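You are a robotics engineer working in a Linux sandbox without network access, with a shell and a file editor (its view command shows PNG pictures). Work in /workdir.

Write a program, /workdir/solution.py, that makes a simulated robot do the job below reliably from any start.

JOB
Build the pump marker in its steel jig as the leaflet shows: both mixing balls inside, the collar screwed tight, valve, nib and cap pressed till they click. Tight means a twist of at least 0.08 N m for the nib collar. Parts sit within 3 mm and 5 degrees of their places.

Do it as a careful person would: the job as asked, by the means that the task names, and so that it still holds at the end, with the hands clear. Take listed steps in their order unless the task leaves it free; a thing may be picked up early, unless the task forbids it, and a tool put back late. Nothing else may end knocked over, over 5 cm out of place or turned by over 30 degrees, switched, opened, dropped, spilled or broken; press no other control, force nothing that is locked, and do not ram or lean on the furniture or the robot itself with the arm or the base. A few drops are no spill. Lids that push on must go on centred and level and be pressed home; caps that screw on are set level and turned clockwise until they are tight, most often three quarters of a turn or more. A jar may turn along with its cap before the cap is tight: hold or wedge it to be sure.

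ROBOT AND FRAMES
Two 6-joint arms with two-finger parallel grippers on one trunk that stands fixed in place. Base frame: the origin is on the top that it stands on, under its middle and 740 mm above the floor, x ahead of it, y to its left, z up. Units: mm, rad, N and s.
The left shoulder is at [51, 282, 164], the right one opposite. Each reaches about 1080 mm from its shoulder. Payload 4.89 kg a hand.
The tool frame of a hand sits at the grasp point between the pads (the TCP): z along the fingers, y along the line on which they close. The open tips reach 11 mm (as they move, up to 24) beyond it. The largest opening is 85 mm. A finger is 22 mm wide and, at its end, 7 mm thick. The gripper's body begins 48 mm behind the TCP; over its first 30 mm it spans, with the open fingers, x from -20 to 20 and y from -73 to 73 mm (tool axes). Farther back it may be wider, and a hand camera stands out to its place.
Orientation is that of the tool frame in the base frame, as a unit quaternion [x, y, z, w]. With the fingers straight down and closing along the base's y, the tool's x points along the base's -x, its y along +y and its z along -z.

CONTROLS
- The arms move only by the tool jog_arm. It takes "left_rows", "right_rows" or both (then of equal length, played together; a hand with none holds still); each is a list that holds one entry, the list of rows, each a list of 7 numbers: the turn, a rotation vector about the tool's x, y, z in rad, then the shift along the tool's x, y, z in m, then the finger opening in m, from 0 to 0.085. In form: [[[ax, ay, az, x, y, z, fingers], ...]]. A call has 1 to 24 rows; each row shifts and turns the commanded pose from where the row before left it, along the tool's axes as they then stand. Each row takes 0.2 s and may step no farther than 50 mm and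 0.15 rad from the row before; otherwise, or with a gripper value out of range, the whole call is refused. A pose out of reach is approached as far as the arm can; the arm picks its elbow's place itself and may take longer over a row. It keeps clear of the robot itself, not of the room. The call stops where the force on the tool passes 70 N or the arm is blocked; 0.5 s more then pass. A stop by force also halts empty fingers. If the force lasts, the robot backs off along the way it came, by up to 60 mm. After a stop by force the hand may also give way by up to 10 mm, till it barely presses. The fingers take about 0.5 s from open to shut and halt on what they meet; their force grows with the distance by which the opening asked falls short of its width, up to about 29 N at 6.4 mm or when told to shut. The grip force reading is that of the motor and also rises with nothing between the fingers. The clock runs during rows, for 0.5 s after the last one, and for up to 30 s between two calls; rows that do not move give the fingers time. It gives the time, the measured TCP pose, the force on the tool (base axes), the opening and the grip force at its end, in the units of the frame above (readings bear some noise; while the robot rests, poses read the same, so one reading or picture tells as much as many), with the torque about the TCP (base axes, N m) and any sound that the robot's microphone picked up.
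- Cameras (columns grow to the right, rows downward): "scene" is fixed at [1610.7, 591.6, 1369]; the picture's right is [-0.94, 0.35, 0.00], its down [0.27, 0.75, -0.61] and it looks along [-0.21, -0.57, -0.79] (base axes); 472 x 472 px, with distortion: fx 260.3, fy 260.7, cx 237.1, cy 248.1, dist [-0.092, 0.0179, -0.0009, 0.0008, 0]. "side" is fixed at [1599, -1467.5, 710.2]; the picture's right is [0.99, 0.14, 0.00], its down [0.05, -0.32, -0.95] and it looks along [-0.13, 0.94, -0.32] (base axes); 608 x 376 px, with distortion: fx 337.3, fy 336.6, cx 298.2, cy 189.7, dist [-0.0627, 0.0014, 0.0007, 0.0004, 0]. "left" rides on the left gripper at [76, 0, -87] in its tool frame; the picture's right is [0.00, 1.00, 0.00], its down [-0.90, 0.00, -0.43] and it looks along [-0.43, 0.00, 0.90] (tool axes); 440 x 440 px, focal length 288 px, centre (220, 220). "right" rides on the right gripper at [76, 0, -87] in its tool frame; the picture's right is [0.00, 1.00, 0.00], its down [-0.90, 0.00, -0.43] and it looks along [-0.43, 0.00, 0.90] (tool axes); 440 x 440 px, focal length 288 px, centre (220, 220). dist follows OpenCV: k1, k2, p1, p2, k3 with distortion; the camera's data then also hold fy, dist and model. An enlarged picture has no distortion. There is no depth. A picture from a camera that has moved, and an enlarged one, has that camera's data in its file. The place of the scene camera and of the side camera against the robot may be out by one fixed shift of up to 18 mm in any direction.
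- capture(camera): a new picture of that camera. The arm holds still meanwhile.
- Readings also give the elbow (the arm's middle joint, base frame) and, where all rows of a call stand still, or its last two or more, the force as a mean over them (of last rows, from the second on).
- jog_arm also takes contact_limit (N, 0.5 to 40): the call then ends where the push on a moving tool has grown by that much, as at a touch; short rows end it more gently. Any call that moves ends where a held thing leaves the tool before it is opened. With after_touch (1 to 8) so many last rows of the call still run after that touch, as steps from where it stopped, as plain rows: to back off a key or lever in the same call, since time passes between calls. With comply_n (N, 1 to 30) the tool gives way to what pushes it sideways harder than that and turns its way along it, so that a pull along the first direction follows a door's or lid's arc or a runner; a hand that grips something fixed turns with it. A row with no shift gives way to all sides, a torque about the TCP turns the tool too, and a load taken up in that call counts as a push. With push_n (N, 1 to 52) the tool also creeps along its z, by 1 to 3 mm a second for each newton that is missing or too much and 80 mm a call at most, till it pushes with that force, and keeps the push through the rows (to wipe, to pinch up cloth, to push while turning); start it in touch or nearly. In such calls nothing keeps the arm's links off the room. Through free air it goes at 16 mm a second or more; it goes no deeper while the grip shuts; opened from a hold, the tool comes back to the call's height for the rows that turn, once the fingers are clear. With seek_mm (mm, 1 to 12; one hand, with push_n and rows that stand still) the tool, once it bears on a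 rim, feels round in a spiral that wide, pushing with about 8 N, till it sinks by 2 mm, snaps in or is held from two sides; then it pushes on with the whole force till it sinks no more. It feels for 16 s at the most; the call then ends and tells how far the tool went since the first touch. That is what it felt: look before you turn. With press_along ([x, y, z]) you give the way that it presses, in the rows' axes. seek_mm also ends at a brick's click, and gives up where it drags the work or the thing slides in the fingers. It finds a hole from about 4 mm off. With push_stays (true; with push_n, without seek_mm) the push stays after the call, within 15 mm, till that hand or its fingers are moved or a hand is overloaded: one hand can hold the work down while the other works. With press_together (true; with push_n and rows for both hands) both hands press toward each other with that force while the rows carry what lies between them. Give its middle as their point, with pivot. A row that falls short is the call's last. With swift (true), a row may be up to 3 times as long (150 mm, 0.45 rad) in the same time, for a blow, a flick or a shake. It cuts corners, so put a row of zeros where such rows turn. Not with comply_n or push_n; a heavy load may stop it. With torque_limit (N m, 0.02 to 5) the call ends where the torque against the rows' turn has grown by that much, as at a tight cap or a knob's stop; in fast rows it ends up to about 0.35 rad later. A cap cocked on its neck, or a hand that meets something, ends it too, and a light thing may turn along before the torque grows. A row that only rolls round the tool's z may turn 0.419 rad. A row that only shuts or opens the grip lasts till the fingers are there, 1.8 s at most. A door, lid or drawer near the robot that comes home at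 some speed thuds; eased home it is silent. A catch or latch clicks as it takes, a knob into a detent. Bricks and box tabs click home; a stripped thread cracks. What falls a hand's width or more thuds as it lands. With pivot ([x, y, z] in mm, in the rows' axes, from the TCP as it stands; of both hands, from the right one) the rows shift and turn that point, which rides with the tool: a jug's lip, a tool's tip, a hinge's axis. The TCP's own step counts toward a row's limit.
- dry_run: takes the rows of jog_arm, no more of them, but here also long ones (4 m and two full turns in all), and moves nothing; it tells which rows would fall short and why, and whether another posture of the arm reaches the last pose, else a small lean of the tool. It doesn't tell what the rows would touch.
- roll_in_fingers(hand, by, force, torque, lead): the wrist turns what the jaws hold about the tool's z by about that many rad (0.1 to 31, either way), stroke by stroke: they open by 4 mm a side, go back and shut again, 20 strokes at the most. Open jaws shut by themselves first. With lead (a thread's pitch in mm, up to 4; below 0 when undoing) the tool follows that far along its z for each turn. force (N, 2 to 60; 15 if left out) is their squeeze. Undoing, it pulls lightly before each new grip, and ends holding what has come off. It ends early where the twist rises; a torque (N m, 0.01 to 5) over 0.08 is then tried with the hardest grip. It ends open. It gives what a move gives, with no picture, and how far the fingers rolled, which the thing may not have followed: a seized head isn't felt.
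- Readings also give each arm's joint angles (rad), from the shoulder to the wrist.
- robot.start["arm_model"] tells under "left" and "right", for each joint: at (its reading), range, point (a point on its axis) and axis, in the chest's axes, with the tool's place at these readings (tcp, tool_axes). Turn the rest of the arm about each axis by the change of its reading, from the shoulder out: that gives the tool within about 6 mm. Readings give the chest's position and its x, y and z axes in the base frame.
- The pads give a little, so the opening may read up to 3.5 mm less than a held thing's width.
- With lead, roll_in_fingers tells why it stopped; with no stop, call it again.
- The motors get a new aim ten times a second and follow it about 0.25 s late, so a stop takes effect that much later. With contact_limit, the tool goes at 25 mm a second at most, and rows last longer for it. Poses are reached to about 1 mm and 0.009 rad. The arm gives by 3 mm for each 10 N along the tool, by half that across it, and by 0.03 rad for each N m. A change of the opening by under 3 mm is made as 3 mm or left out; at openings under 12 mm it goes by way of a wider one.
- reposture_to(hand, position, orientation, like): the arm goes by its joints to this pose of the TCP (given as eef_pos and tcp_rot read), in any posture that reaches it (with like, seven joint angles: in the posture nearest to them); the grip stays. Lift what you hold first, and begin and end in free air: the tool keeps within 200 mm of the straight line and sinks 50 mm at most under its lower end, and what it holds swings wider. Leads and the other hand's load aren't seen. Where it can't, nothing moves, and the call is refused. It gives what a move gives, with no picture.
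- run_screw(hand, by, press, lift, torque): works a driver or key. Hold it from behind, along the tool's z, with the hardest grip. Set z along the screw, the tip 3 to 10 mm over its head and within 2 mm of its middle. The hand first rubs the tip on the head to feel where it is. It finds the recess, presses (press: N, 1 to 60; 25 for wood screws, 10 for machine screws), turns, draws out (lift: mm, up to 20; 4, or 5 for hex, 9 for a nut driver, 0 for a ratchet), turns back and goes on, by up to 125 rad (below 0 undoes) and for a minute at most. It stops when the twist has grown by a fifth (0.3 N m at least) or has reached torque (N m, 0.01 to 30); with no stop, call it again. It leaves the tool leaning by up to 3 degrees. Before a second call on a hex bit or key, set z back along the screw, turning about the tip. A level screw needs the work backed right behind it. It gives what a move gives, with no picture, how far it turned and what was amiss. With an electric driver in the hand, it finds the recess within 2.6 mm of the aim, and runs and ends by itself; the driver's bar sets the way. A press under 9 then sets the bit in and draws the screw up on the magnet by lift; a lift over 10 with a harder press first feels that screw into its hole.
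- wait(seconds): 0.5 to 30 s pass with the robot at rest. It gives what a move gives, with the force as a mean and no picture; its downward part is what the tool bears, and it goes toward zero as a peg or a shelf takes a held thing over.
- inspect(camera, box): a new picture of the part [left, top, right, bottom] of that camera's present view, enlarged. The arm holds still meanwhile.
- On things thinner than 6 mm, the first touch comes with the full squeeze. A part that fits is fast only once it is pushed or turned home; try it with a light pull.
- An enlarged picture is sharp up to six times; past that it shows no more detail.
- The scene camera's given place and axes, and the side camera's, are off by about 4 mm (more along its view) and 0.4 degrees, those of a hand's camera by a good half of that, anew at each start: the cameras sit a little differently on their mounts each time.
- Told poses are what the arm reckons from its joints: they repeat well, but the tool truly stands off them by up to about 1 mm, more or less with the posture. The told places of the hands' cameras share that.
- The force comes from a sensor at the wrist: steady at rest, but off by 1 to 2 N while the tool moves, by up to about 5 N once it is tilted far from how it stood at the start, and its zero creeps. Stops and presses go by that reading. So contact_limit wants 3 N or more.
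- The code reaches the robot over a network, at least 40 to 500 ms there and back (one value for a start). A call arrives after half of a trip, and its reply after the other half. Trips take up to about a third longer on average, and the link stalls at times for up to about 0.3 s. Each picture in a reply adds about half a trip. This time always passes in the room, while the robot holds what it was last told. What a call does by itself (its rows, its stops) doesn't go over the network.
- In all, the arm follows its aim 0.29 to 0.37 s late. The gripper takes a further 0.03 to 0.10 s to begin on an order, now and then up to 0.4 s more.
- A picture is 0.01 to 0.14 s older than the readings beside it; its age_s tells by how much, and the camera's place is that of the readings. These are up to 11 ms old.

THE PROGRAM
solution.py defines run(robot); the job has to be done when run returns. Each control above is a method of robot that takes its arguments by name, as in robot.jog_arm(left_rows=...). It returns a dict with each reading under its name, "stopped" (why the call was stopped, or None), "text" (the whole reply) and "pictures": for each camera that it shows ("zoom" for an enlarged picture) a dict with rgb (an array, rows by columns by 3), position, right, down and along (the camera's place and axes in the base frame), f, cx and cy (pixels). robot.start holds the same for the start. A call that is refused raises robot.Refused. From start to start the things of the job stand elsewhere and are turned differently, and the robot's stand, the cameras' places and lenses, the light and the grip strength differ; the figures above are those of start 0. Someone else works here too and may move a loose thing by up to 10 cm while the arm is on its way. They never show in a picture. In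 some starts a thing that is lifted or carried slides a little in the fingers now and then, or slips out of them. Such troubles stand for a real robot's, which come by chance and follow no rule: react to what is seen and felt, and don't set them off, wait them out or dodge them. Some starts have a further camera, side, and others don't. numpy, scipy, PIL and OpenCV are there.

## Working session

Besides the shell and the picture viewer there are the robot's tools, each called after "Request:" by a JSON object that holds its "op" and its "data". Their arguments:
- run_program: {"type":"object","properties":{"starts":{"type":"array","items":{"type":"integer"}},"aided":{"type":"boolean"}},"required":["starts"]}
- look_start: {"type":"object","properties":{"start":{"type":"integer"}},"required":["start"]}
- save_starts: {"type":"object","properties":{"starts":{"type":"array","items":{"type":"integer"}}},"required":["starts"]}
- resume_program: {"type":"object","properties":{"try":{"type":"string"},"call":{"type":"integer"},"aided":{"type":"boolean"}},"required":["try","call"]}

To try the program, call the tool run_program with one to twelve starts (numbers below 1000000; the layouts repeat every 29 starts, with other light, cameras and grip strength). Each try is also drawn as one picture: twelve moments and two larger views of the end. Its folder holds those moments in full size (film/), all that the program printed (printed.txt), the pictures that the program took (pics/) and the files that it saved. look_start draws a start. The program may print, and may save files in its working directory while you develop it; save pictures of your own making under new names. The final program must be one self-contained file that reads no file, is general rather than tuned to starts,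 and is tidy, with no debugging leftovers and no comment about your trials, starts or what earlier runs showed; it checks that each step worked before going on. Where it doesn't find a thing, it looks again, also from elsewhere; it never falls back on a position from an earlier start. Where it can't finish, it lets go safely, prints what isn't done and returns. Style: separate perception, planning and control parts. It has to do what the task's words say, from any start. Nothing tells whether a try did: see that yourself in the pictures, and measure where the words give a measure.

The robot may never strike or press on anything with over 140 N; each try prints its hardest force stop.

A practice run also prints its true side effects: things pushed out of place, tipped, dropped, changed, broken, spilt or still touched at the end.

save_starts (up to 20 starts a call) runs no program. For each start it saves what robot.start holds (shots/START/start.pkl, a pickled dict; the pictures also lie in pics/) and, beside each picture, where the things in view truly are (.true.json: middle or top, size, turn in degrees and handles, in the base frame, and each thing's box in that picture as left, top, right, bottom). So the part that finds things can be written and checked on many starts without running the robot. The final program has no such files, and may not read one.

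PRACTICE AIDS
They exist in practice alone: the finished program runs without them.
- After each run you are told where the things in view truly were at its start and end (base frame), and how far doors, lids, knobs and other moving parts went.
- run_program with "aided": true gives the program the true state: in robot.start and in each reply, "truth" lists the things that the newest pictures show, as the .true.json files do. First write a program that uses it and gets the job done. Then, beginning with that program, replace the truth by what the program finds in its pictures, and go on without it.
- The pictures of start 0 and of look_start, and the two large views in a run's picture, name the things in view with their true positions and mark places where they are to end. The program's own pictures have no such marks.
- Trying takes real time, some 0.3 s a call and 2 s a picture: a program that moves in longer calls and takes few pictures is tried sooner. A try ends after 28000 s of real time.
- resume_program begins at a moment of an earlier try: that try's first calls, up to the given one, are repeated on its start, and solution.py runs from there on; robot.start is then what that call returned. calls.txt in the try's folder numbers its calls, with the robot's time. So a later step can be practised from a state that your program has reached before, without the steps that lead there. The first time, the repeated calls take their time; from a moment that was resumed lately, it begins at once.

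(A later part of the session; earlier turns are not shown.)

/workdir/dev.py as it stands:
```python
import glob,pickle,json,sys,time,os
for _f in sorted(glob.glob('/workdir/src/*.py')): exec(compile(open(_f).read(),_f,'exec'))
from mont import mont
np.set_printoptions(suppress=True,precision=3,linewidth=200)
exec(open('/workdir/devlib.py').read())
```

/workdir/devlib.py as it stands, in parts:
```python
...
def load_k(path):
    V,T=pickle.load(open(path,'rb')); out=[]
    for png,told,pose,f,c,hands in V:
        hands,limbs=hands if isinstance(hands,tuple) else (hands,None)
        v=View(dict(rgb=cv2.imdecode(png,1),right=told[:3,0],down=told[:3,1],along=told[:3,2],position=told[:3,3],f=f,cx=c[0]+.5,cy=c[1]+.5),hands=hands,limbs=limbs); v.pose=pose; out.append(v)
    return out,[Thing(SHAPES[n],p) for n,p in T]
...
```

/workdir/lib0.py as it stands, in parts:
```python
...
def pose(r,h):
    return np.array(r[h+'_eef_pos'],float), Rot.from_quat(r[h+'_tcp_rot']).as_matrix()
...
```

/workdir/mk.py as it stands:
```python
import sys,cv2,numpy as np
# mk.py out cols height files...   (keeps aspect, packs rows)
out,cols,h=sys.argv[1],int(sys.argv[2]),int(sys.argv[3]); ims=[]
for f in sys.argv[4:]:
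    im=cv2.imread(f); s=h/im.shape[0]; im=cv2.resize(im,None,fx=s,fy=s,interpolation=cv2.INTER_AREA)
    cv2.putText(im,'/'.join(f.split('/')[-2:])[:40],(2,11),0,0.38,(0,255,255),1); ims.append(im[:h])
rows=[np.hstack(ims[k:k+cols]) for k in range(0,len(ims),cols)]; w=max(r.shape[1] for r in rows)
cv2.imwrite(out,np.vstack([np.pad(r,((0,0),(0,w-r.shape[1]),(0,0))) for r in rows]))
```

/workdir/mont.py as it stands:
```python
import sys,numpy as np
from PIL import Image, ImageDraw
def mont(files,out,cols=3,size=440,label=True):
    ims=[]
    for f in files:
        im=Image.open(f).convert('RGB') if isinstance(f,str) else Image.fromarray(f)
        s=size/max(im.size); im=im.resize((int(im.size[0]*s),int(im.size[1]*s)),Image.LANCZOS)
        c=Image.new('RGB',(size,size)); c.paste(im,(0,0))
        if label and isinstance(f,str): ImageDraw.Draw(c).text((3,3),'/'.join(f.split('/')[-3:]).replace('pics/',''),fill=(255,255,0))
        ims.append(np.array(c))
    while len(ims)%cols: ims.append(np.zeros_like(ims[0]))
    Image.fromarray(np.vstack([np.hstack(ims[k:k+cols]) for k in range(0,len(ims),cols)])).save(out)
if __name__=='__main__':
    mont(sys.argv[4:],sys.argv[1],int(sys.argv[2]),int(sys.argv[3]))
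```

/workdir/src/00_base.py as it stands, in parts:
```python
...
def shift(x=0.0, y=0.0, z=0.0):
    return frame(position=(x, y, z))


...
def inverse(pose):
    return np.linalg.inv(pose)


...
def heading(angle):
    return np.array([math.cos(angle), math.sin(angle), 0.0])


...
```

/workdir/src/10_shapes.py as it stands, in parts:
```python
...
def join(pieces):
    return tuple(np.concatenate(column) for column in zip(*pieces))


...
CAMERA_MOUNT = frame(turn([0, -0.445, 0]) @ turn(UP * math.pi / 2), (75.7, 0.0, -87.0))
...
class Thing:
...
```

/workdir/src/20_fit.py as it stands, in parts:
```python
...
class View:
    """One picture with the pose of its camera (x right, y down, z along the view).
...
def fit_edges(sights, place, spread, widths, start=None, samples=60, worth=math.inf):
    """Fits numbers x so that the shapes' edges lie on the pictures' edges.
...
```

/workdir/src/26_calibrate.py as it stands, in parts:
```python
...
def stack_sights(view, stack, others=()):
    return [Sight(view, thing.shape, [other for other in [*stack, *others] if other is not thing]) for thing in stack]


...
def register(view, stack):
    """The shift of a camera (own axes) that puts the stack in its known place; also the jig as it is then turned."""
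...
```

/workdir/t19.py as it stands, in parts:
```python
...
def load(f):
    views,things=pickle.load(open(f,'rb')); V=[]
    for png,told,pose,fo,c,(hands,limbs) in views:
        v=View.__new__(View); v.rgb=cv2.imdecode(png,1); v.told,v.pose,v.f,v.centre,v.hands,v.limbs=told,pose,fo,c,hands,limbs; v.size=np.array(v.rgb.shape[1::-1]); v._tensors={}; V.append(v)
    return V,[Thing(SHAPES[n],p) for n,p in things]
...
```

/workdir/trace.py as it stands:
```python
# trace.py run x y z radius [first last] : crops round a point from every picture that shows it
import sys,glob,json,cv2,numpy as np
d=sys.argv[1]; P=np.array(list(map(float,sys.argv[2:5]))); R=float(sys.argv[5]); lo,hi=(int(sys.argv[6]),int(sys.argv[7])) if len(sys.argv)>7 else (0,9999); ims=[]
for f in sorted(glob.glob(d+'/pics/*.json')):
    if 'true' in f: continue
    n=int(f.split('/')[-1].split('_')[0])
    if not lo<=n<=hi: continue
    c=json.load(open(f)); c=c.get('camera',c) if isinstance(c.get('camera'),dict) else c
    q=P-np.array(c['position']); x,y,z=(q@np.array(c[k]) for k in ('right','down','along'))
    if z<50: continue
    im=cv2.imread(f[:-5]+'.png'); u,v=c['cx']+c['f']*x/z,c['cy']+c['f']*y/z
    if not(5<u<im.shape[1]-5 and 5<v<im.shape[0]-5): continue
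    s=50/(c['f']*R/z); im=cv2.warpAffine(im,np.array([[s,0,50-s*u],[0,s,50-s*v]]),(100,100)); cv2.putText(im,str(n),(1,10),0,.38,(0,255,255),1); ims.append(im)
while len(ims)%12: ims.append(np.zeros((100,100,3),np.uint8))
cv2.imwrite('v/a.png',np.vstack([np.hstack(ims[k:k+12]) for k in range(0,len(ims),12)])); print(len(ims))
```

```bash
cd /workdir && python3 trace.py runs/072_start328 574 66 19 70 0 75; ls runs/072_start328/pics | grep png | head -60 | tr '\n' ' '; grep -n "thud" -B12 runs/072_start328/calls.txt | head -40; cat src/28_measure.py; cat src/26_calibrate.py
```

```text
24
000_left.png 000_right.png 000_scene.png 000_side.png 005_zoom.png 006_zoom.png 008_zoom.png 009_zoom.png 012_zoom.png 013_zoom.png 015_zoom.png 016_zoom.png 020_left.png 023_zoom.png 025_zoom.png 028_zoom.png 030_zoom.png 032_zoom.png 035_zoom.png 039_zoom.png 042_zoom.png 044_zoom.png 048_zoom.png 051_zoom.png 053_zoom.png 057_zoom.png 059_zoom.png 060_zoom.png 063_zoom.png 064_zoom.png 072_zoom.png 074_zoom.png 078_zoom.png 080_zoom.png 083_zoom.png 087_zoom.png 089_zoom.png 091_zoom.png 095_zoom.png 099_zoom.png 100_zoom.png 102_zoom.png 103_zoom.png 111_zoom.png 115_zoom.png 116_zoom.png 118_zoom.png 119_zoom.png 121_zoom.png 122_zoom.png 125_zoom.png 126_zoom.png 129_left.png 132_zoom.png 133_zoom.png 135_zoom.png 136_zoom.png 140_zoom.png 141_zoom.png 143_zoom.png 

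def fit_level_shift(thing, view, others):
    """The thing as one view shows it, if it has only shifted a little on its ground."""
    x, shares = fit_edges([Sight(view, thing.shape, others)], lambda x: [inverse(view.pose) @ shift(*x) @ thing.pose],
                          [1.5, 1.5], [2, 1.5, 1, 0.6, 0.4, 0.25, 0.2], samples=100, worth=15)
    return Thing(thing.shape, shift(*x) @ thing.pose, shares[0])


def centred(held):
    """A held part's pose (tool frame) as the flat pads leave it: its axis midway between them."""
    axis = held[:3, 2]
    return frame(aligning(axis, unit(axis * [1, 0, 1])) @ held[:3, :3], held[:3, 3] * [1, 0, 1])


def evidence(sights, shares):
    """The length of the edges that were borne out, beyond what chance would give."""
    return sum(sight.seen * (share - 0.25) for sight, share in zip(sights, shares))


def likeliest_poses(shape, starts, spread, pivot, others, views):
    """The two best poses that coarse fits find from many starts; each may move about `pivot` by `spread`."""
    sights = [Sight(view, shape, others) for view in views]
    free = np.flatnonzero(spread)
    fits = []
    for start in starts:
        def moved(x):
            return nudged(pivot, np.eye(6)[free].T @ x) @ inverse(pivot) @ start

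        x, shares = fit_edges(sights, lambda x: [inverse(view.pose) @ moved(x) for view in views],
                              np.take(spread, free), [3, 2, 1.2, 0.7], samples=40)
        fits.append((evidence(sights, shares), moved(x)))
    fits.sort(key=lambda fit: -fit[0])
    LOG('      others', [(round(e), (inverse(pivot) @ p)[:3, 3].round().tolist(), round(math.degrees(angle_between(p[:3, 2], UP)))) for e, p in fits[:4]])  #DEV
    return [fits[0][1]] + [pose for _, pose in fits if apart(pose, fits[0][1])[0] > 2.5][:1]


def slid_poses(part, pivot, others, views):
    """The likeliest poses to which a held part may have slid and swung between the pads, which are at `pivot`."""
    held = inverse(pivot) @ part.pose
    swings = (0,) if part.shape is BALL else (0, -0.13, 0.13, -0.28, 0.28, -0.45, 0.45)
    starts = [frame(turn([0, swing, 0])) @ held @ shift(z=slide) for swing in swings for slide in range(-30, 31, 6)]
    starts = [pivot @ start for start in starts if abs(start[:3, 3] @ start[:3, 2]) < part.shape.length / 2 + 10]
    return likeliest_poses(part.shape, starts, [4, 0, 4, 0, 0.08, 0], pivot, others, views)


def perched_poses(part, pivot, others, views):
    """The likeliest poses of a part that may sit higher or lower on the stack than expected, or lean."""
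    starts = [raised(part.pose, height) for height in (-7, -3.5, 4, 8, 12, 18, 25)]
    starts += [raised(part.pose, 4) @ shift(*-part.shape.foot) @ frame(turn(lean * heading(angle)))
               @ shift(*part.shape.foot) for lean in (0.2, 0.5) for angle in np.arange(10) * math.pi / 5]
    return likeliest_poses(part.shape, starts, [3, 3, 3, 0.08, 0.08, 0], pivot, others, views)


@dataclass
class Measurement:
    """A part over the stack. The near camera has the stack `offset` from its known place."""
    part: Thing
    evidence: float
    offset: np.ndarray
    stack_evidence: float


def fit_on_stack(part, pivot, play, stack, near, far):
    """Fits a part and the stack under it to a picture from the working hand and one from the side.

    The part may have shifted along and turned about the axes of `pivot` by about `play` (six numbers), and rolled
    about its own axis. The far camera is registered to the stack.
    """
    fitted = replace(part)
    sights = [Sight(view, part.shape, stack) for view in (near, far)]
    sights += [sight for pair in zip(*(stack_sights(view, stack, [fitted]) for view in (near, far))) for sight in pair]

    def place(x):
        eyes = inverse(near.pose), inverse(shift(*(x[6:9] + x[9:12])) @ far.pose)
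        fitted.pose = nudged(pivot, x) @ inverse(pivot) @ part.pose @ spin(x[12])
        return [eye @ pose for pose in [fitted.pose] + [shift(*x[6:9]) @ thing.pose for thing in stack] for eye in eyes]

    spread = [*play, 1.2, 1.2, 0.6, 0.5, 0.5, 0.5, 0.1 if part.shape.six_sided else 0.001]
    x, shares = fit_edges(sights, place, spread, [2, 1.5, 1, 0.6, 0.4, 0.25, 0.2], samples=100, worth=15)
    place(x)
    fitted.score = float(np.average(shares[:2], weights=[sight.seen + 1e-3 for sight in sights[:2]]))
    LOG('     fit', part.shape.name, x[:3], np.degrees(x[3:6]), 'off', x[6:9], x[9:12], np.degrees(x[12]), np.array(shares), round(evidence(sights[:2], shares)), round(evidence(sights[2:], shares[2:])))  #DEV
    return Measurement(fitted, evidence(sights[:2], shares), x[6:9], evidence(sights[2:], shares[2:]))


def count_balls(view, barrel):
    """How many balls glint in the dark at the bottom of the barrel, seen from straight above."""
    bottom = barrel.foot + 13 * UP
    scale = view.f / carry(inverse(view.pose), bottom)[2]
    light = np.log(cv2.GaussianBlur(view.rgb.astype(np.float32).mean(axis=2), (0, 0), 0.8 * scale) + 8)
    pixels = np.stack(np.meshgrid(*map(np.arange, view.size)), axis=-1)
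    off_axis = np.linalg.norm(view.on_level(pixels, bottom[2]) - bottom, axis=-1)
    light -= np.percentile(light[off_axis < 9], 15)
    peaks = (light == ndimage.maximum_filter(light, int(7 * scale))) & (off_axis < 8)
    LOG("   glints", light[peaks], off_axis[peaks])  #DEV
    return ndimage.label(peaks & (light > 0.35))[1]


def level_pose(jig):
    """A roughly fitted jig's pose, set flat on the bench."""
    return shift(*jig.position[:2], JIG.length / 2) @ spin(bearing(jig.pose[:, 0]))


def stack_sights(view, stack, others=()):
    return [Sight(view, thing.shape, [other for other in [*stack, *others] if other is not thing]) for thing in stack]


def calibrate(views, jig):
    """How the camera really sits on the hand, from views of the jig; also the jig as it then fits."""
    def moved(x):
        return jig.pose @ shift(x[6], x[7]) @ spin(x[8])

    x, shares = fit_edges([Sight(view, JIG) for view in views],
                          lambda x: [inverse(nudged(view.told, x)) @ moved(x) for view in views],
                          [3, 3, 3, 0.01, 0.01, 0.01, 5, 5, 0.05], [4, 3, 2, 1.5, 1, 0.7, 0.5, 0.3, 0.2, 0.2],
                          samples=150)
    return nudged(np.eye(4), x), Thing(JIG, moved(x), float(np.median(shares)))


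def fit_stack(views, stack):
    """The jig as it stands in these views with the parts on it."""
    jig = stack[0]

    def change(x):
        return jig.pose @ shift(x[0], x[1]) @ spin(x[2]) @ inverse(jig.pose)

    x, shares = fit_edges([sight for view in views for sight in stack_sights(view, stack)],
                          lambda x: [inverse(view.pose) @ change(x) @ thing.pose for view in views for thing in stack],
                          [4, 4, 0.08], [4, 3, 2, 1.5, 1, 0.6, 0.4, 0.3], samples=100, worth=15)
    return Thing(JIG, change(x) @ jig.pose, float(np.mean(shares[::len(stack)])))


def register(view, stack):
    """The shift of a camera (own axes) that puts the stack in its known place; also the jig as it is then turned."""
    jig, fits = stack[0], []

    def change(x):
        return jig.pose @ spin(x[3]) @ inverse(jig.pose)

    def place(x):
        return [inverse(view.pose @ shift(*x[:3])) @ change(x) @ thing.pose for thing in stack]

    for widths in ([1.5, 1, 0.6, 0.4, 0.3], [5, 4, 3, 2, 1.5, 1, 0.6, 0.4, 0.3]):
        x, shares = fit_edges(stack_sights(view, stack), place, [widths[0]] * 3 + [0.05], widths, samples=120, worth=15)
        fits.append((shift(*x[:3]), Thing(JIG, change(x) @ jig.pose, shares[0])))
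    return max(fits, key=lambda fit: fit[1].score)
```

View /workdir/v/a.png

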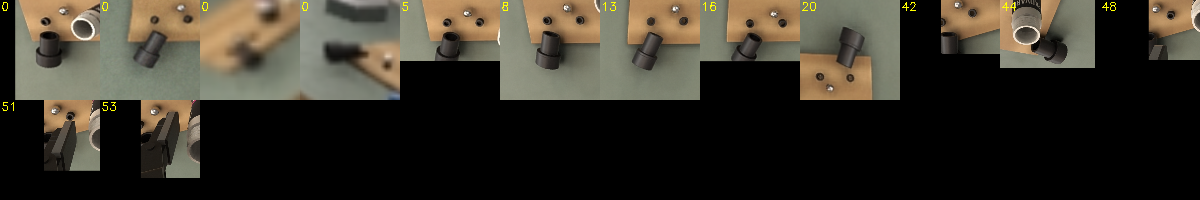

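```bash
cd /workdir && python3 trace.py runs/072_start328 574 66 19 90 42 145; sed -n '55,100p' runs/072_start328/calls.txt | cut -c1-150; grep -h "watch" runs/07[12]_start*/log.txt runs/068_start*/log.txt runs/061_start*/log.txt | awk '{print $NF}' | python3 -c "
import sys,numpy as np
v=np.array([float(x) for x in sys.stdin if x.strip()]); print(len(v),np.histogram(v,np.arange(0,0.8,0.04)))"
```

```text
12
55 100.4 s jog_arm
56 101.9 s jog_arm
57 102.8 s jog_arm
58 104.1 s jog_arm
59 104.2 s inspect
60 104.4 s inspect
61 107.1 s jog_arm
62 112.1 s jog_arm
63 112.2 s inspect
64 116.8 s jog_arm
65 116.9 s inspect
66 120.5 s jog_arm
67 120.5 s inspect
68 125.4 s jog_arm
69 130.6 s jog_arm
70 130.7 s inspect
71 134.2 s jog_arm
72 134.3 s inspect
73 136.3 s jog_arm
74 136.4 s inspect
75 138.2 s jog_arm
76 141.3 s jog_arm
77 141.4 s inspect
78 147.4 s jog_arm
79 148.3 s jog_arm
80 148.4 s inspect
81 148.6 s inspect
82 151.2 s jog_arm
83 151.3 s inspect
84 151.5 s inspect
85 153.2 s jog_arm
86 154.5 s jog_arm
87 155.9 s jog_arm
88 157.4 s jog_arm
89 159.1 s jog_arm
90 161.9 s jog_arm
91 162.0 s inspect
92 163.3 s jog_arm
93 167.1 s jog_arm
94 167.1 s inspect
95 167.3 s inspect
96 169.9 s jog_arm
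97 170.0 s inspect
98 170.1 s inspect
99 173.3 s jog_arm
100 173.4 s inspect
279 (array([ 0,  0,  0,  0,  0,  0,  0,  5, 14, 12, 20, 51, 67, 67, 42,  1,  0,
        0,  0]), array([0.  , 0.04, 0.08, 0.12, 0.16, 0.2 , 0.24, 0.28, 0.32, 0.36, 0.4 ,
       0.44, 0.48, 0.52, 0.56, 0.6 , 0.64, 0.68, 0.72, 0.76]))
```

View /workdir/v/a.png

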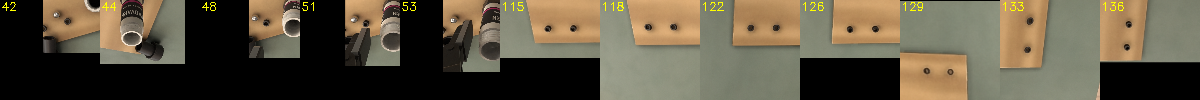

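```bash
cd /workdir && cat > t32.py <<'E'
import glob,re,ast,numpy as np,collections
rows=collections.defaultdict(list)
for d in sorted(glob.glob('runs/0[3-7][0-9]_start*')):
    try: L=open(d+'/log.txt').read().splitlines()
    except: continue
    if int(d[5:8])<36: continue
    s=int(d.split('start')[1]); sv=[l for l in L if l.startswith(' survey')]
    if len(sv)<2 or not any(l.startswith('STEP barrel') for l in L): continue
    try: first={n:np.array(p) for n,p,_ in ast.literal_eval(sv[1][sv[1].index('['):])}
    except Exception as e: continue
    for n in ('valve','collar','nib','cap'):
        if n not in first: continue
        for i,l in enumerate(L):
            if l.startswith('  take '+n):
                c=[x for x in L[:i] if x.startswith(' close '+n)][-1]
                v=re.findall(r'\[[^\]]*\]',c); p=np.array(eval(v[1])); ax=eval(v[2])
                rows[(s%29,n)].append((int(np.linalg.norm((p-first[n])[:2])),first[n][2],ax[2])); break
        else:
            if any('the %s is not to be seen'%n in l for l in L): rows[(s%29,n)].append((999,first[n][2],0))
for k in sorted(rows):
    v=rows[k]
    if max(x[0] for x in v)>5: print(k,'z',np.median([x[1] for x in v]),'ax',np.median([x[2] for x in v]),[x[0] for x in v])
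print()
for k in sorted(rows):
    v=rows[k]; z=np.median([x[1] for x in v]); a=abs(np.median([x[2] for x in v]))
    if max(x[0] for x in v)<=5 and .1<a<.9 and k[1]!='valve': print(k,z,a,len(v))
E
python3 t32.py
```

```text
(1, 'valve') z 19.0 ax 1.0 [52, 0, 1, 1, 0]
(9, 'collar') z 18.0 ax 0.11499999999999999 [0, 0, 0, 999]
(13, 'collar') z 23.0 ax -0.16 [4, 6]
(23, 'cap') z 25.0 ax 0.0 [999, 0, 0]
(26, 'cap') z 24.0 ax 0.005 [92, 2]

(0, 'collar') 23.0 0.17 4
(1, 'collar') 23.0 0.17 4
(2, 'collar') 23.0 0.17 4
(3, 'collar') 23.0 0.17 4
(3, 'nib') 14.0 0.34 4
(4, 'collar') 15.0 0.17 4
(5, 'cap') 22.0 0.31 5
(5, 'collar') 23.0 0.17 6
(6, 'collar') 23.0 0.17 3
(7, 'collar') 18.5 0.3 4
(7, 'nib') 13.0 0.32 4
(8, 'collar') 23.0 0.16 5
(8, 'nib') 13.0 0.35 5
(10, 'collar') 15.0 0.16 3
(11, 'cap') 20.5 0.195 2
(11, 'collar') 23.0 0.17 2
(12, 'cap') 20.0 0.19 2
(12, 'collar') 15.0 0.165 2
(14, 'cap') 20.5 0.195 2
(14, 'collar') 23.0 0.17 2
(15, 'collar') 23.0 0.165 4
(16, 'collar') 18.0 0.3 3
(17, 'collar') 23.0 0.16 2
(18, 'collar') 23.0 0.23 1
(19, 'collar') 15.0 0.165 2
(20, 'cap') 20.0 0.21 1
(20, 'collar') 23.0 0.17 1
(21, 'collar') 23.0 0.165 2
(21, 'nib') 14.5 0.49 2
(22, 'collar') 23.0 0.16 3
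(23, 'collar') 23.0 0.16 3
(23, 'nib') 13.0 0.34 3
(24, 'collar') 23.0 0.17 4
(25, 'collar') 23.0 0.16 2
(26, 'collar') 18.0 0.10500000000000001 2
(28, 'collar') 23.0 0.17 3
```

```bash
cd /workdir && ls runs/072_start328/film/ && python3 - <<'E'
import json,cv2,numpy as np,glob
c=json.load(open('runs/072_start328/pics/000_scene.json')); c=c.get('camera',c) if isinstance(c.get('camera'),dict) else c
q=np.array([574,66,19.])-c['position']; x,y,z=(q@np.array(c[k]) for k in ('right','down','along'))
u,v=c['cx']+c['f']*x/z,c['cy']+c['f']*y/z; print(u,v)
ims=[]
for f in sorted(glob.glob('runs/072_start328/film/*'))[:8]:
    im=cv2.imread(f); print(f,im.shape); s=7
    im=cv2.warpAffine(im,np.array([[s,0,150-s*(u+6)],[0,s,150-s*(v+2)]]),(300,300),flags=cv2.INTER_CUBIC); cv2.putText(im,f.split('/')[-1],(1,12),0,.45,(0,255,255),1); ims.append(im)
cv2.imwrite('v/a.png',np.vstack([np.hstack(ims[:4]),np.hstack(ims[4:])]))
E
```

```text
00_0s.png
01_32s.png
02_69s.png
03_99s.png
04_131s.png
05_167s.png
06_230s.png
07_308s.png
08_389s.png
09_486s.png
10_652s.png
11_809s.png
126.52732041712252 203.26812550829095
runs/072_start328/film/00_0s.png (400, 640, 3)
runs/072_start328/film/01_32s.png (400, 640, 3)
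runs/072_start328/film/02_69s.png (400, 640, 3)
runs/072_start328/film/03_99s.png (400, 640, 3)
runs/072_start328/film/04_131s.png (400, 640, 3)
runs/072_start328/film/05_167s.png (400, 640, 3)
runs/072_start328/film/06_230s.png (400, 640, 3)
runs/072_start328/film/07_308s.png (400, 640, 3)
```

View /workdir/v/a.png

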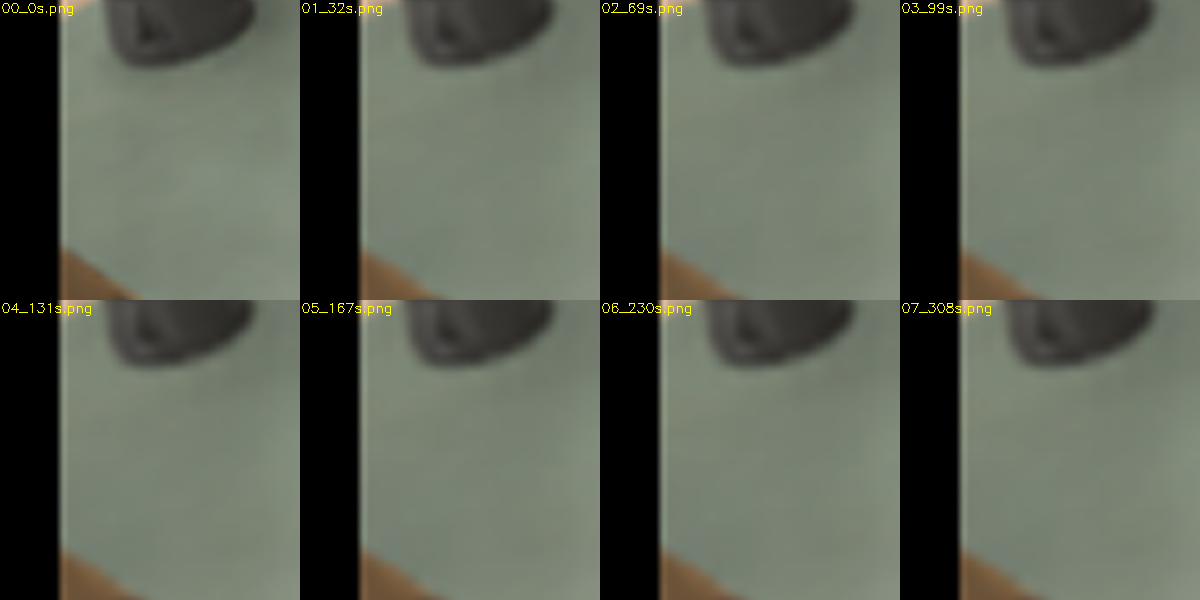

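```bash
cd /workdir && python3 - <<'E'
import json,cv2,numpy as np,glob
u,v=126.5*400/472+120+4,203.3*400/472+1
ims=[]
for f in sorted(glob.glob('runs/072_start328/film/*'))[:8]:
    im=cv2.imread(f); s=6
    im=cv2.warpAffine(im,np.array([[s,0,150-s*(u)],[0,s,150-s*(v)]]),(300,300),flags=cv2.INTER_CUBIC); cv2.putText(im,f.split('/')[-1],(1,12),0,.45,(0,255,255),1); ims.append(im)
cv2.imwrite('v/a.png',np.vstack([np.hstack(ims[:4]),np.hstack(ims[4:])]))
E
```

```text
(no output)
```

View /workdir/v/a.png

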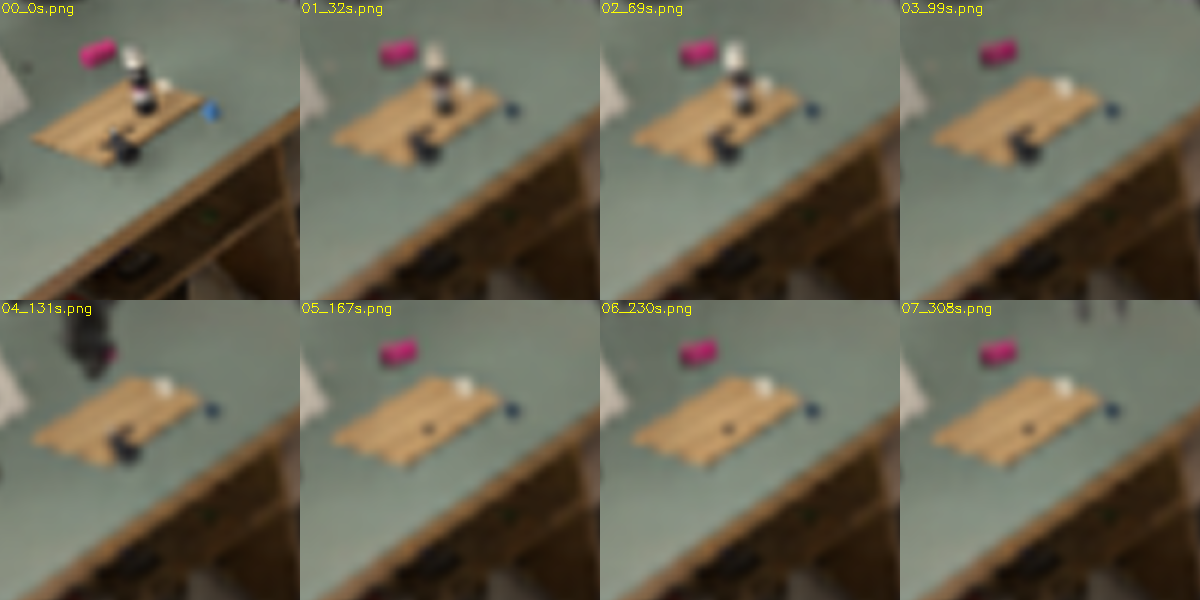

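```bash
cd /workdir && cat devlib.py | head -60; cat src/55_camera.py; ls runs/072_start324 | head -80 | tr '\n' ' '; grep -h "watch" runs/072_start324/log.txt | head -12
```

```text
import pickle,time
SHAPES={'jig':JIG,'barrel':BARREL,'ball':BALL,'valve':VALVE,'collar':COLLAR,'nib':NIB,'cap':CAP,'board':BOARD,'leaflet':LEAFLET}
def shape_of(t): return SHAPES.get(t['name'].split()[-1])
def draw(view,shape,pose,hidden=(),im=None,col=(255,255,0)):
    im=view.rgb.copy() if im is None else im
    _,px,_=Sight(view,shape,hidden).outline(inverse(view.pose)@pose,max(0.8,3*(inverse(view.pose)@pose)[2,3]/view.f))
    for u in px: cv2.circle(im,(int(u[0]*16),int(u[1]*16)),10,col,-1,cv2.LINE_AA,4)
    return im
def LOG(*a):
    with open('log.txt','a') as f: print(*[np.round(x,2).tolist() if isinstance(x,(np.ndarray,float,np.floating)) else x for x in a],file=f)
def load_data(start):
    import glob
    L,data,T=pickle.load(open(sorted(glob.glob('/workdir/runs/*_start%d/data.pkl'%start))[-1],'rb')); out=[]
    for tag,png,told,f,c,hands in data:
        v=View(dict(rgb=cv2.imdecode(png,1),right=told[:3,0],down=told[:3,1],along=told[:3,2],position=told[:3,3],f=f,cx=c[0]+.5,cy=c[1]+.5),hands=hands)
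        out.append((tag,v))
    return L,out
def load_k(path):
    V,T=pickle.load(open(path,'rb')); out=[]
    for png,told,pose,f,c,hands in V:
        hands,limbs=hands if isinstance(hands,tuple) else (hands,None)
        v=View(dict(rgb=cv2.imdecode(png,1),right=told[:3,0],down=told[:3,1],along=told[:3,2],position=told[:3,3],f=f,cx=c[0]+.5,cy=c[1]+.5),hands=hands,limbs=limbs); v.pose=pose; out.append(v)
    return out,[Thing(SHAPES[n],p) for n,p in T]
def LOG(*a): print(*[np.round(x,2).tolist() if isinstance(x,(np.ndarray,float,np.floating)) else x for x in a])
def load_w(path):
    T,data=pickle.load(open(path,'rb')); w=World(); S=dict(SHAPES,**{s.name:s for s in (BOARD,LEAFLET,OTHER_HAND,RING,JIG)})
    for n,p,sc,st in T:
        w.things.append(Thing(S[n],p,sc))
        if st: w.stack.append(w.things[-1])
    w.stack.sort(key=lambda t:t.position[2])
    return w,data
def DUMP(*a): pass


class Camera:
    """Takes pictures with the camera on one of the hands, of which the first is the working one."""

    def __init__(self, hand, hands, lens):
        self.hand, self.hands = hand, hands
        self.correction = np.eye(4)
        self.f, self.size = float(lens["f"]), lens["rgb"].shape[0]

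    def view(self, box=None):
        robot, side = self.hand.robot, self.hand.side
        if box is None:
            picture = robot.capture(camera=side)["pictures"][side]
        else:
            picture = robot.inspect(camera=side, box=[int(edge) for edge in box])["pictures"]["zoom"]
        self.hand.align(View(picture).told @ inverse(CAMERA_MOUNT))
        joints = joints_for(self.hands[0].pose) if self.hand is not self.hands[0] else None
        return View(picture, self.correction, [(hand.pose, hand.width) for hand in self.hands],
                    None if joints is None else balls_along(posture(joints)[1]))

    def view_of(self, point, radius):
        """An enlarged picture of what lies within `radius` of the point."""
        local = carry(inverse(self.hand.pose @ CAMERA_MOUNT @ self.correction), point)
        half = int(np.clip(self.f * radius * np.linalg.norm(local) / local[2] ** 2, self.size / 12 + 1, self.size / 2))
        corner = np.clip(np.round(self.size / 2 + self.f * local[:2] / local[2] - half), 0, self.size - 2 * half)
        return self.view([*corner, *(corner + 2 * half)])
calls.txt film film.png k001.pkl k001_close_barrel.jpg k002.pkl k002_track_barrel.jpg k003.pkl k003_track_barrel.jpg k004.pkl k004_track_barrel.jpg k005.pkl k005_measure_barrel.jpg k006.pkl k006_measure_barrel.jpg k007.pkl k007_measure_barrel.jpg k008.pkl k008_close_ball.jpg k009.pkl k009_track_ball.jpg k010.pkl k010_track_ball.jpg k011.pkl k011_track_ball.jpg k012.pkl k012_measure_ball.jpg k013.pkl k013_measure_ball.jpg k014.pkl k014_bore.jpg k015.pkl k015_close_ball.jpg k016.pkl k016_track_ball.jpg k017.pkl k017_track_ball.jpg k018.pkl k018_track_ball.jpg k019.pkl k019_measure_ball.jpg k020.pkl k020_measure_ball.jpg k021.pkl k021_bore.jpg k022.pkl k022_close_valve.jpg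 k023.pkl k023_track_valve.jpg k024.pkl k024_track_valve.jpg k025.pkl k025_track_valve.jpg k026.pkl k026_measure_valve.jpg k027.pkl k027_measure_valve.jpg k028.pkl k028_measure_valve.jpg k029.pkl k029_close_collar.jpg k030.pkl k030_track_collar.jpg k031.pkl k031_track_collar.jpg k032.pkl k032_track_collar.jpg k033.pkl k033_measure_collar.jpg k034.pkl k034_measure_collar.jpg k035.pkl k035_measure_collar.jpg k036.pkl k036_measure_collar.jpg k037.pkl k037_close_nib.jpg k038.pkl k038_close_cap.jpg k039.pkl   watch [0.8, -1.31, -3.57] 0.11 0.33
  watch [0.04, -0.02, -0.18] 0.04 0.41
  watch [0.03, 0.0, 0.01] 0.04 0.4
  watch [-0.06, -0.03, -0.0] 0.01 0.39
  watch [0.08, -0.05, 0.11] 0.1 0.41
  watch [-0.26, -0.06, 0.42] 0.01 0.41
  watch [-0.23, -0.27, -1.82] 0.32 0.31
  watch [0.23, -2.13, -6.22] 0.53 0.32
  watch [0.47, -2.15, -6.2] 0.46 0.32
  watch [0.37, -2.18, -6.18] 0.53 0.31
  watch [0.38, -2.16, -6.2] 0.48 0.32
  watch [0.44, -2.17, -6.09] 0.45 0.33
```

```bash
cd /workdir && cat > t33.py <<'E'
exec(open('dev.py').read())
from PIL import Image
cv2.setNumThreads(1)
rng=np.random.default_rng(1)
for d in sys.argv[1:]:
    ks=sorted(glob.glob(d+'/k*_measure_cap.jpg'))
    if not ks: continue
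    V,T=load_k(ks[0].split('_measure')[0]+'.pkl'); stack=T[1:]; far=V[1]
    fs=[]
    for f in sorted(glob.glob(d+'/pics/*_zoom.json')):
        j=json.load(open(f))
        if j['position'][1]<-250 and j['f']<1100: fs.append((f,j))
    out=[]
    for (f,j),n in ((fs[0],1),(fs[1],2),(fs[-1],5)):
        j['rgb']=np.array(Image.open(f[:-4]+'png')); v=View(j); v.hands=[(v.told@inverse(CAMERA_MOUNT),85)]; v.pose=v.told@inverse(far.told)@far.pose
        res=[]
        for off in (0,15,25,40,70):
            a=rng.uniform(0,6.3); st=[Thing(t.shape,shift(*(off*heading(a)))@t.pose) for t in stack[:n]]
            c,jig=register(v,st); v2=copy.copy(v); v2.pose=v.pose@c
            ch=jig.pose@inverse(st[0].pose); ss=stack_sights(v2,st)
            x,sh=fit_edges(ss,lambda x:[inverse(v2.pose@shift(*x))@ch@t.pose for t in st],[.3]*3,[.4,.3],samples=120,worth=15)
            res.append('%.2f/%.2f(%d)'%(jig.score,np.average(sh,weights=[s.seen+1e-3 for s in ss]),np.linalg.norm(c[:3,3])))
        out.append(' '.join(res))
    print(d[-3:],' | '.join(out),flush=True)
E
nproc; ls -d runs/072_start* runs/068_start* | xargs -P 4 -n 6 python3 t33.py 2>&1 | tail -30
```

```text
2
Traceback (most recent call last):
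  File "/workdir/t33.py", line 14, in <module>
    for (f,j),n in ((fs[0],1),(fs[1],2),(fs[-1],5)):
                     ~~^^^
IndexError: list index out of range
Traceback (most recent call last):
  File "/workdir/t33.py", line 14, in <module>
    for (f,j),n in ((fs[0],1),(fs[1],2),(fs[-1],5)):
                     ~~^^^
IndexError: list index out of range
Traceback (most recent call last):
  File "/workdir/t33.py", line 14, in <module>
    for (f,j),n in ((fs[0],1),(fs[1],2),(fs[-1],5)):
                     ~~^^^
IndexError: list index out of range
318 0.54/0.54(0) 0.54/0.54(15) 0.11/0.11(1) 0.08/0.08(7) 0.10/0.10(11) | 0.52/0.50(0) 0.48/0.50(15) 0.04/0.05(3) 0.05/0.06(6) 0.04/0.03(6) | 0.50/0.53(0) 0.45/0.53(14) 0.08/0.07(3) 0.04/0.08(10) 0.04/0.04(1)
319 0.50/0.50(0) 0.49/0.49(14) 0.06/0.06(6) 0.08/0.07(2) 0.05/0.05(2) | 0.56/0.49(0) 0.52/0.49(14) 0.07/0.08(5) 0.06/0.06(10) 0.03/0.02(2) | 0.00/0.56(0) 0.00/0.06(3) 0.11/0.04(2) 0.02/0.07(10) 0.02/0.02(3)
Traceback (most recent call last):
  File "/workdir/t33.py", line 14, in <module>
    for (f,j),n in ((fs[0],1),(fs[1],2),(fs[-1],5)):
                     ~~^^^
IndexError: list index out of range
```

```bash
cd /workdir && python3 - <<'E'
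import glob,json
for d in ('runs/072_start324','runs/072_start333'):
    print([(f[-13:-10],round(j['f'])) for f in sorted(glob.glob(d+'/pics/*_zoom.json')) for j in [json.load(open(f))] if j['position'][1]<-280])
E
```

```text
[('060', 1711), ('064', 1173), ('067', 1508), ('078', 1711), ('099', 1377), ('102', 1711), ('106', 1711), ('133', 1377), ('136', 1711), ('140', 1711), ('166', 1377), ('169', 1711), ('173', 1711), ('186', 1711), ('221', 1347), ('226', 1439), ('229', 1711), ('238', 1711), ('260', 1711), ('394', 1266), ('398', 1544), ('402', 1711), ('410', 1711), ('445', 1195), ('456', 1195), ('481', 1195), ('500', 1195), ('524', 1195), ('542', 1195), ('568', 1195), ('586', 1195), ('610', 1195), ('630', 1195), ('640', 1195), ('665', 1195), ('683', 1195), ('707', 1195), ('711', 1266), ('714', 1711), ('723', 1711)]
[('057', 1711), ('060', 1173), ('064', 1508), ('074', 1711), ('095', 1377), ('098', 1711), ('102', 1711), ('129', 1377), ('133', 1711), ('136', 1711), ('162', 1377), ('166', 1711), ('169', 1711), ('184', 1711), ('219', 1347), ('224', 1439), ('227', 1711), ('237', 1711), ('260', 1711), ('278', 1242), ('283', 1544), ('286', 1711), ('294', 1711), ('324', 1195), ('328', 1266), ('331', 1711), ('341', 1711)]
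```

```bash
cd /workdir && python3 - <<'E'
s=open('t33.py').read()
s=s.replace("if j['position'][1]<-250 and j['f']<1100: fs.append((f,j))","""n=int(f[-13:-10]); p=d+'/pics/%03d_zoom.json'%(n-1)
        if j['position'][1]<-280 and not os.path.exists(p): fs.append((f,j))""")
open('t33.py','w').write(s)
E
ls -d runs/072_start* runs/068_start* | xargs -P 2 -n 6 python3 t33.py 2>&1 | tail -30
```

```text
318 0.55/0.55(0) 0.55/0.55(15) 0.10/0.11(1) 0.06/0.06(3) 0.06/0.06(6) | 0.45/0.51(0) 0.43/0.51(14) 0.05/0.06(10) 0.05/0.05(8) 0.07/0.05(6) | 0.50/0.53(0) 0.45/0.53(14) 0.08/0.07(3) 0.04/0.08(10) 0.04/0.04(1)
312 0.45/0.45(0) 0.45/0.45(14) 0.09/0.09(1) 0.05/0.05(4) 0.07/0.08(5) | 0.56/0.59(0) 0.50/0.59(14) 0.06/0.06(5) 0.07/0.06(0) 0.07/0.05(3) | 0.56/0.56(0) 0.50/0.56(14) 0.13/0.09(1) 0.07/0.06(0) 0.06/0.07(2)
319 0.49/0.49(0) 0.48/0.48(14) 0.07/0.06(7) 0.06/0.06(0) 0.05/0.05(1) | 0.52/0.53(0) 0.50/0.53(15) 0.06/0.08(5) 0.08/0.06(9) 0.05/0.03(3) | 0.51/0.52(0) 0.46/0.52(14) 0.14/0.09(4) 0.03/0.07(10) 0.03/0.03(6)
313 0.45/0.45(0) 0.44/0.44(14) 0.09/0.09(6) 0.08/0.08(5) 0.05/0.05(3) | 0.45/0.51(0) 0.44/0.50(14) 0.11/0.08(0) 0.10/0.08(4) 0.06/0.06(3) | 0.44/0.49(0) 0.40/0.49(14) 0.08/0.09(0) 0.06/0.05(0) 0.03/0.06(2)
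320 0.47/0.47(0) 0.45/0.45(14) 0.11/0.11(3) 0.10/0.10(5) 0.03/0.03(2) | 0.57/0.60(0) 0.51/0.60(14) 0.08/0.10(3) 0.09/0.09(7) 0.08/0.06(6) | 0.55/0.57(0) 0.51/0.58(14) 0.05/0.05(1) 0.08/0.07(0) 0.02/0.02(2)
314 0.50/0.50(0) 0.49/0.49(14) 0.12/0.12(5) 0.06/0.06(3) 0.06/0.06(6) | 0.57/0.59(0) 0.51/0.59(15) 0.05/0.07(4) 0.09/0.07(8) 0.04/0.03(5) | 0.53/0.55(0) 0.49/0.56(15) 0.07/0.06(9) 0.04/0.07(3) 0.02/0.03(1)
321 0.50/0.50(0) 0.50/0.50(14) 0.13/0.13(6) 0.10/0.11(5) 0.09/0.09(7) | 0.47/0.53(0) 0.45/0.53(14) 0.17/0.15(11) 0.03/0.04(1) 0.06/0.05(2) | 0.46/0.49(0) 0.43/0.49(14) 0.04/0.04(3) 0.05/0.05(2) 0.02/0.03(2)
315 0.42/0.42(0) 0.11/0.11(2) 0.07/0.07(4) 0.07/0.07(5) 0.13/0.13(1) | 0.48/0.49(0) 0.44/0.49(15) 0.16/0.14(6) 0.06/0.09(5) 0.04/0.05(3) | 0.38/0.44(0) 0.37/0.44(14) 0.06/0.06(7) 0.04/0.06(9) 0.07/0.05(5)
322 0.50/0.50(0) 0.12/0.11(3) 0.10/0.10(7) 0.14/0.14(8) 0.06/0.06(3) | 0.46/0.52(0) 0.44/0.51(14) 0.09/0.12(11) 0.06/0.05(1) 0.06/0.06(9) | 0.51/0.55(0) 0.05/0.05(1) 0.06/0.05(0) 0.09/0.08(10) 0.05/0.05(7)
316 0.42/0.42(1) 0.41/0.41(14) 0.09/0.09(4) 0.04/0.04(2) 0.07/0.07(6) | 0.45/0.49(1) 0.43/0.48(15) 0.11/0.09(1) 0.04/0.06(0) 0.06/0.04(3) | 0.35/0.43(0) 0.08/0.13(17) 0.04/0.06(5) 0.04/0.04(0) 0.03/0.04(2)
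323 0.48/0.48(0) 0.11/0.11(0) 0.08/0.08(5) 0.11/0.11(5) 0.06/0.06(6) | 0.57/0.58(0) 0.55/0.58(14) 0.12/0.14(9) 0.03/0.03(0) 0.02/0.02(0) | 0.45/0.33(1) 0.38/0.31(13) 0.17/0.08(1) 0.03/0.05(2) 0.05/0.04(3)
317 0.53/0.53(0) 0.52/0.52(14) 0.14/0.14(8) 0.07/0.07(6) 0.04/0.03(2) | 0.55/0.57(1) 0.52/0.56(15) 0.18/0.17(11) 0.07/0.11(1) 0.02/0.03(6) | 0.56/0.56(0) 0.53/0.56(14) 0.08/0.10(7) 0.04/0.04(3) 0.04/0.06(6)
324 0.28/0.28(1) 0.28/0.28(14) 0.10/0.10(1) 0.08/0.08(5) 0.07/0.07(2) | 0.40/0.43(2) 0.36/0.43(13) 0.04/0.06(4) 0.06/0.06(4) 0.04/0.03(2) | 0.35/0.38(0) 0.08/0.12(13) 0.09/0.08(3) 0.06/0.06(2) 0.05/0.04(6)
330 0.47/0.47(0) 0.47/0.47(15) 0.08/0.08(8) 0.06/0.06(6) 0.05/0.06(5) | 0.52/0.38(0) 0.46/0.38(14) 0.03/0.03(0) 0.08/0.09(1) 0.04/0.03(0) | 0.49/0.52(0) 0.46/0.52(14) 0.04/0.04(0) 0.04/0.05(0) 0.04/0.05(5)
325 0.52/0.52(1) 0.48/0.49(15) 0.07/0.07(5) 0.14/0.14(11) 0.07/0.07(3) | 0.53/0.56(0) 0.49/0.55(14) 0.07/0.07(0) 0.10/0.09(9) 0.06/0.04(5) | 0.54/0.55(0) 0.50/0.56(14) 0.08/0.06(4) 0.06/0.07(1) 0.05/0.03(3)
331 0.49/0.49(0) 0.48/0.48(14) 0.11/0.11(8) 0.05/0.05(0) 0.08/0.08(3) | 0.54/0.39(0) 0.10/0.12(3) 0.10/0.09(6) 0.09/0.12(10) 0.10/0.09(10) | 0.49/0.53(0) 0.06/0.05(1) 0.04/0.09(6) 0.09/0.08(8) 0.02/0.03(0)
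326 0.49/0.48(1) 0.46/0.46(14) 0.13/0.13(6) 0.05/0.05(1) 0.05/0.05(7) | 0.52/0.56(0) 0.47/0.55(14) 0.10/0.09(1) 0.09/0.08(10) 0.04/0.04(8) | 0.51/0.55(0) 0.46/0.56(14) 0.11/0.12(13) 0.06/0.06(5) 0.02/0.03(0)
332 0.45/0.45(1) 0.43/0.43(15) 0.12/0.12(5) 0.05/0.05(4) 0.09/0.09(7) | 0.61/0.40(1) 0.14/0.12(1) 0.15/0.12(9) 0.06/0.08(9) 0.04/0.03(4) | 0.52/0.55(0) 0.48/0.56(14) 0.11/0.11(12) 0.06/0.06(7) 0.02/0.02(6)
327 0.45/0.45(1) 0.45/0.45(14) 0.15/0.15(4) 0.07/0.07(2) 0.04/0.04(0) | 0.56/0.52(1) 0.49/0.53(14) 0.12/0.12(6) 0.04/0.06(4) 0.02/0.05(3) | 0.42/0.43(0) 0.39/0.43(14) 0.04/0.04(4) 0.04/0.05(9) 0.04/0.03(5)
333 0.45/0.45(0) 0.13/0.13(3) 0.12/0.12(8) 0.05/0.05(0) 0.09/0.09(4) | 0.49/0.53(0) 0.45/0.53(14) 0.17/0.14(1) 0.08/0.10(7) 0.08/0.08(10) | 0.40/0.45(0) 0.38/0.45(14) 0.10/0.08(0) 0.07/0.10(5) 0.04/0.04(3)
329 0.46/0.46(0) 0.45/0.46(15) 0.12/0.12(6) 0.11/0.11(6) 0.07/0.07(7) | 0.55/0.56(0) 0.53/0.56(14) 0.11/0.15(11) 0.05/0.05(0) 0.05/0.04(7) | 0.51/0.54(0) 0.05/0.05(4) 0.10/0.08(1) 0.05/0.05(4) 0.02/0.03(5)
334 0.52/0.52(1) 0.52/0.52(15) 0.12/0.12(7) 0.10/0.10(6) 0.05/0.05(0) | 0.48/0.52(0) 0.45/0.52(14) 0.10/0.14(11) 0.05/0.05(0) 0.06/0.04(4) | 0.47/0.52(0) 0.07/0.06(2) 0.07/0.07(6) 0.10/0.09(12) 0.03/0.03(2)
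335 0.53/0.53(1) 0.52/0.53(13) 0.08/0.07(5) 0.13/0.13(5) 0.07/0.07(4) | 0.57/0.57(0) 0.52/0.56(15) 0.13/0.15(14) 0.09/0.12(7) 0.03/0.03(2) | 0.48/0.50(0) 0.44/0.50(14) 0.09/0.11(5) 0.08/0.09(10) 0.04/0.05(5)
```

```bash
cd /workdir && python3 - <<'E'
import glob,re,numpy as np,collections
D=collections.defaultdict(list)
for d in sorted(glob.glob('runs/0[5-7][0-9]_start*')):
    try: L=open(d+'/log.txt').read().splitlines()
    except: continue
    for l in L:
        w=l.split()
        if not w: continue
        try:
            if w[0]=='calib': D['calib'].append(float(w[-1]))
            if w[0]=='refit': D['refit'].append(float(w[-1]))
            if w[0]=='close': D['close '+w[1]].append(float(w[-2]))
            if w[0]=='top': D['top '+w[1]].append(float(re.findall(r'\] (0\.\d+)',l)[0]))
            if w[0]=='track': D['track'].append(float(w[-2])/max(float(w[-1]),.01))
        except Exception as e: pass
for k,v in sorted(D.items()):
    v=np.sort(v); print(k,len(v),np.round(v[v<(0.45 if k!='track' else .7)],2).tolist()[-22:],'med',np.median(v).round(2))
E
python3 mk.py v/a.png 3 400 runs/072_start324/pics/060_zoom.png runs/072_start324/pics/445_zoom.png runs/072_start333/pics/324_zoom.png
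```

```text
calib 65 [0.39, 0.41, 0.41] med 0.59
close ball 126 [0.4] med 0.57
close barrel 77 [] med 0.65
close cap 78 [] med 0.66
close collar 73 [0.07, 0.07, 0.07, 0.08, 0.09, 0.21, 0.22] med 0.57
close nib 92 [0.16, 0.18, 0.19, 0.2, 0.2] med 0.75
close valve 85 [] med 0.65
refit 63 [0.02, 0.02, 0.03, 0.05, 0.09, 0.19, 0.19, 0.19, 0.2, 0.2, 0.2, 0.2, 0.21, 0.21, 0.21, 0.21, 0.23, 0.42, 0.44] med 0.51
top barrel 62 [] med 0.54
top cap 53 [] med 0.71
top collar 110 [] med 0.57
top nib 54 [] med 0.85
top valve 70 [] med 0.6
track 1472 [0.52, 0.56, 0.58, 0.58, 0.58, 0.6, 0.61, 0.62, 0.62, 0.63, 0.63, 0.64, 0.64, 0.67, 0.67, 0.67, 0.67, 0.67, 0.68, 0.68, 0.68, 0.69] med 1.02
```

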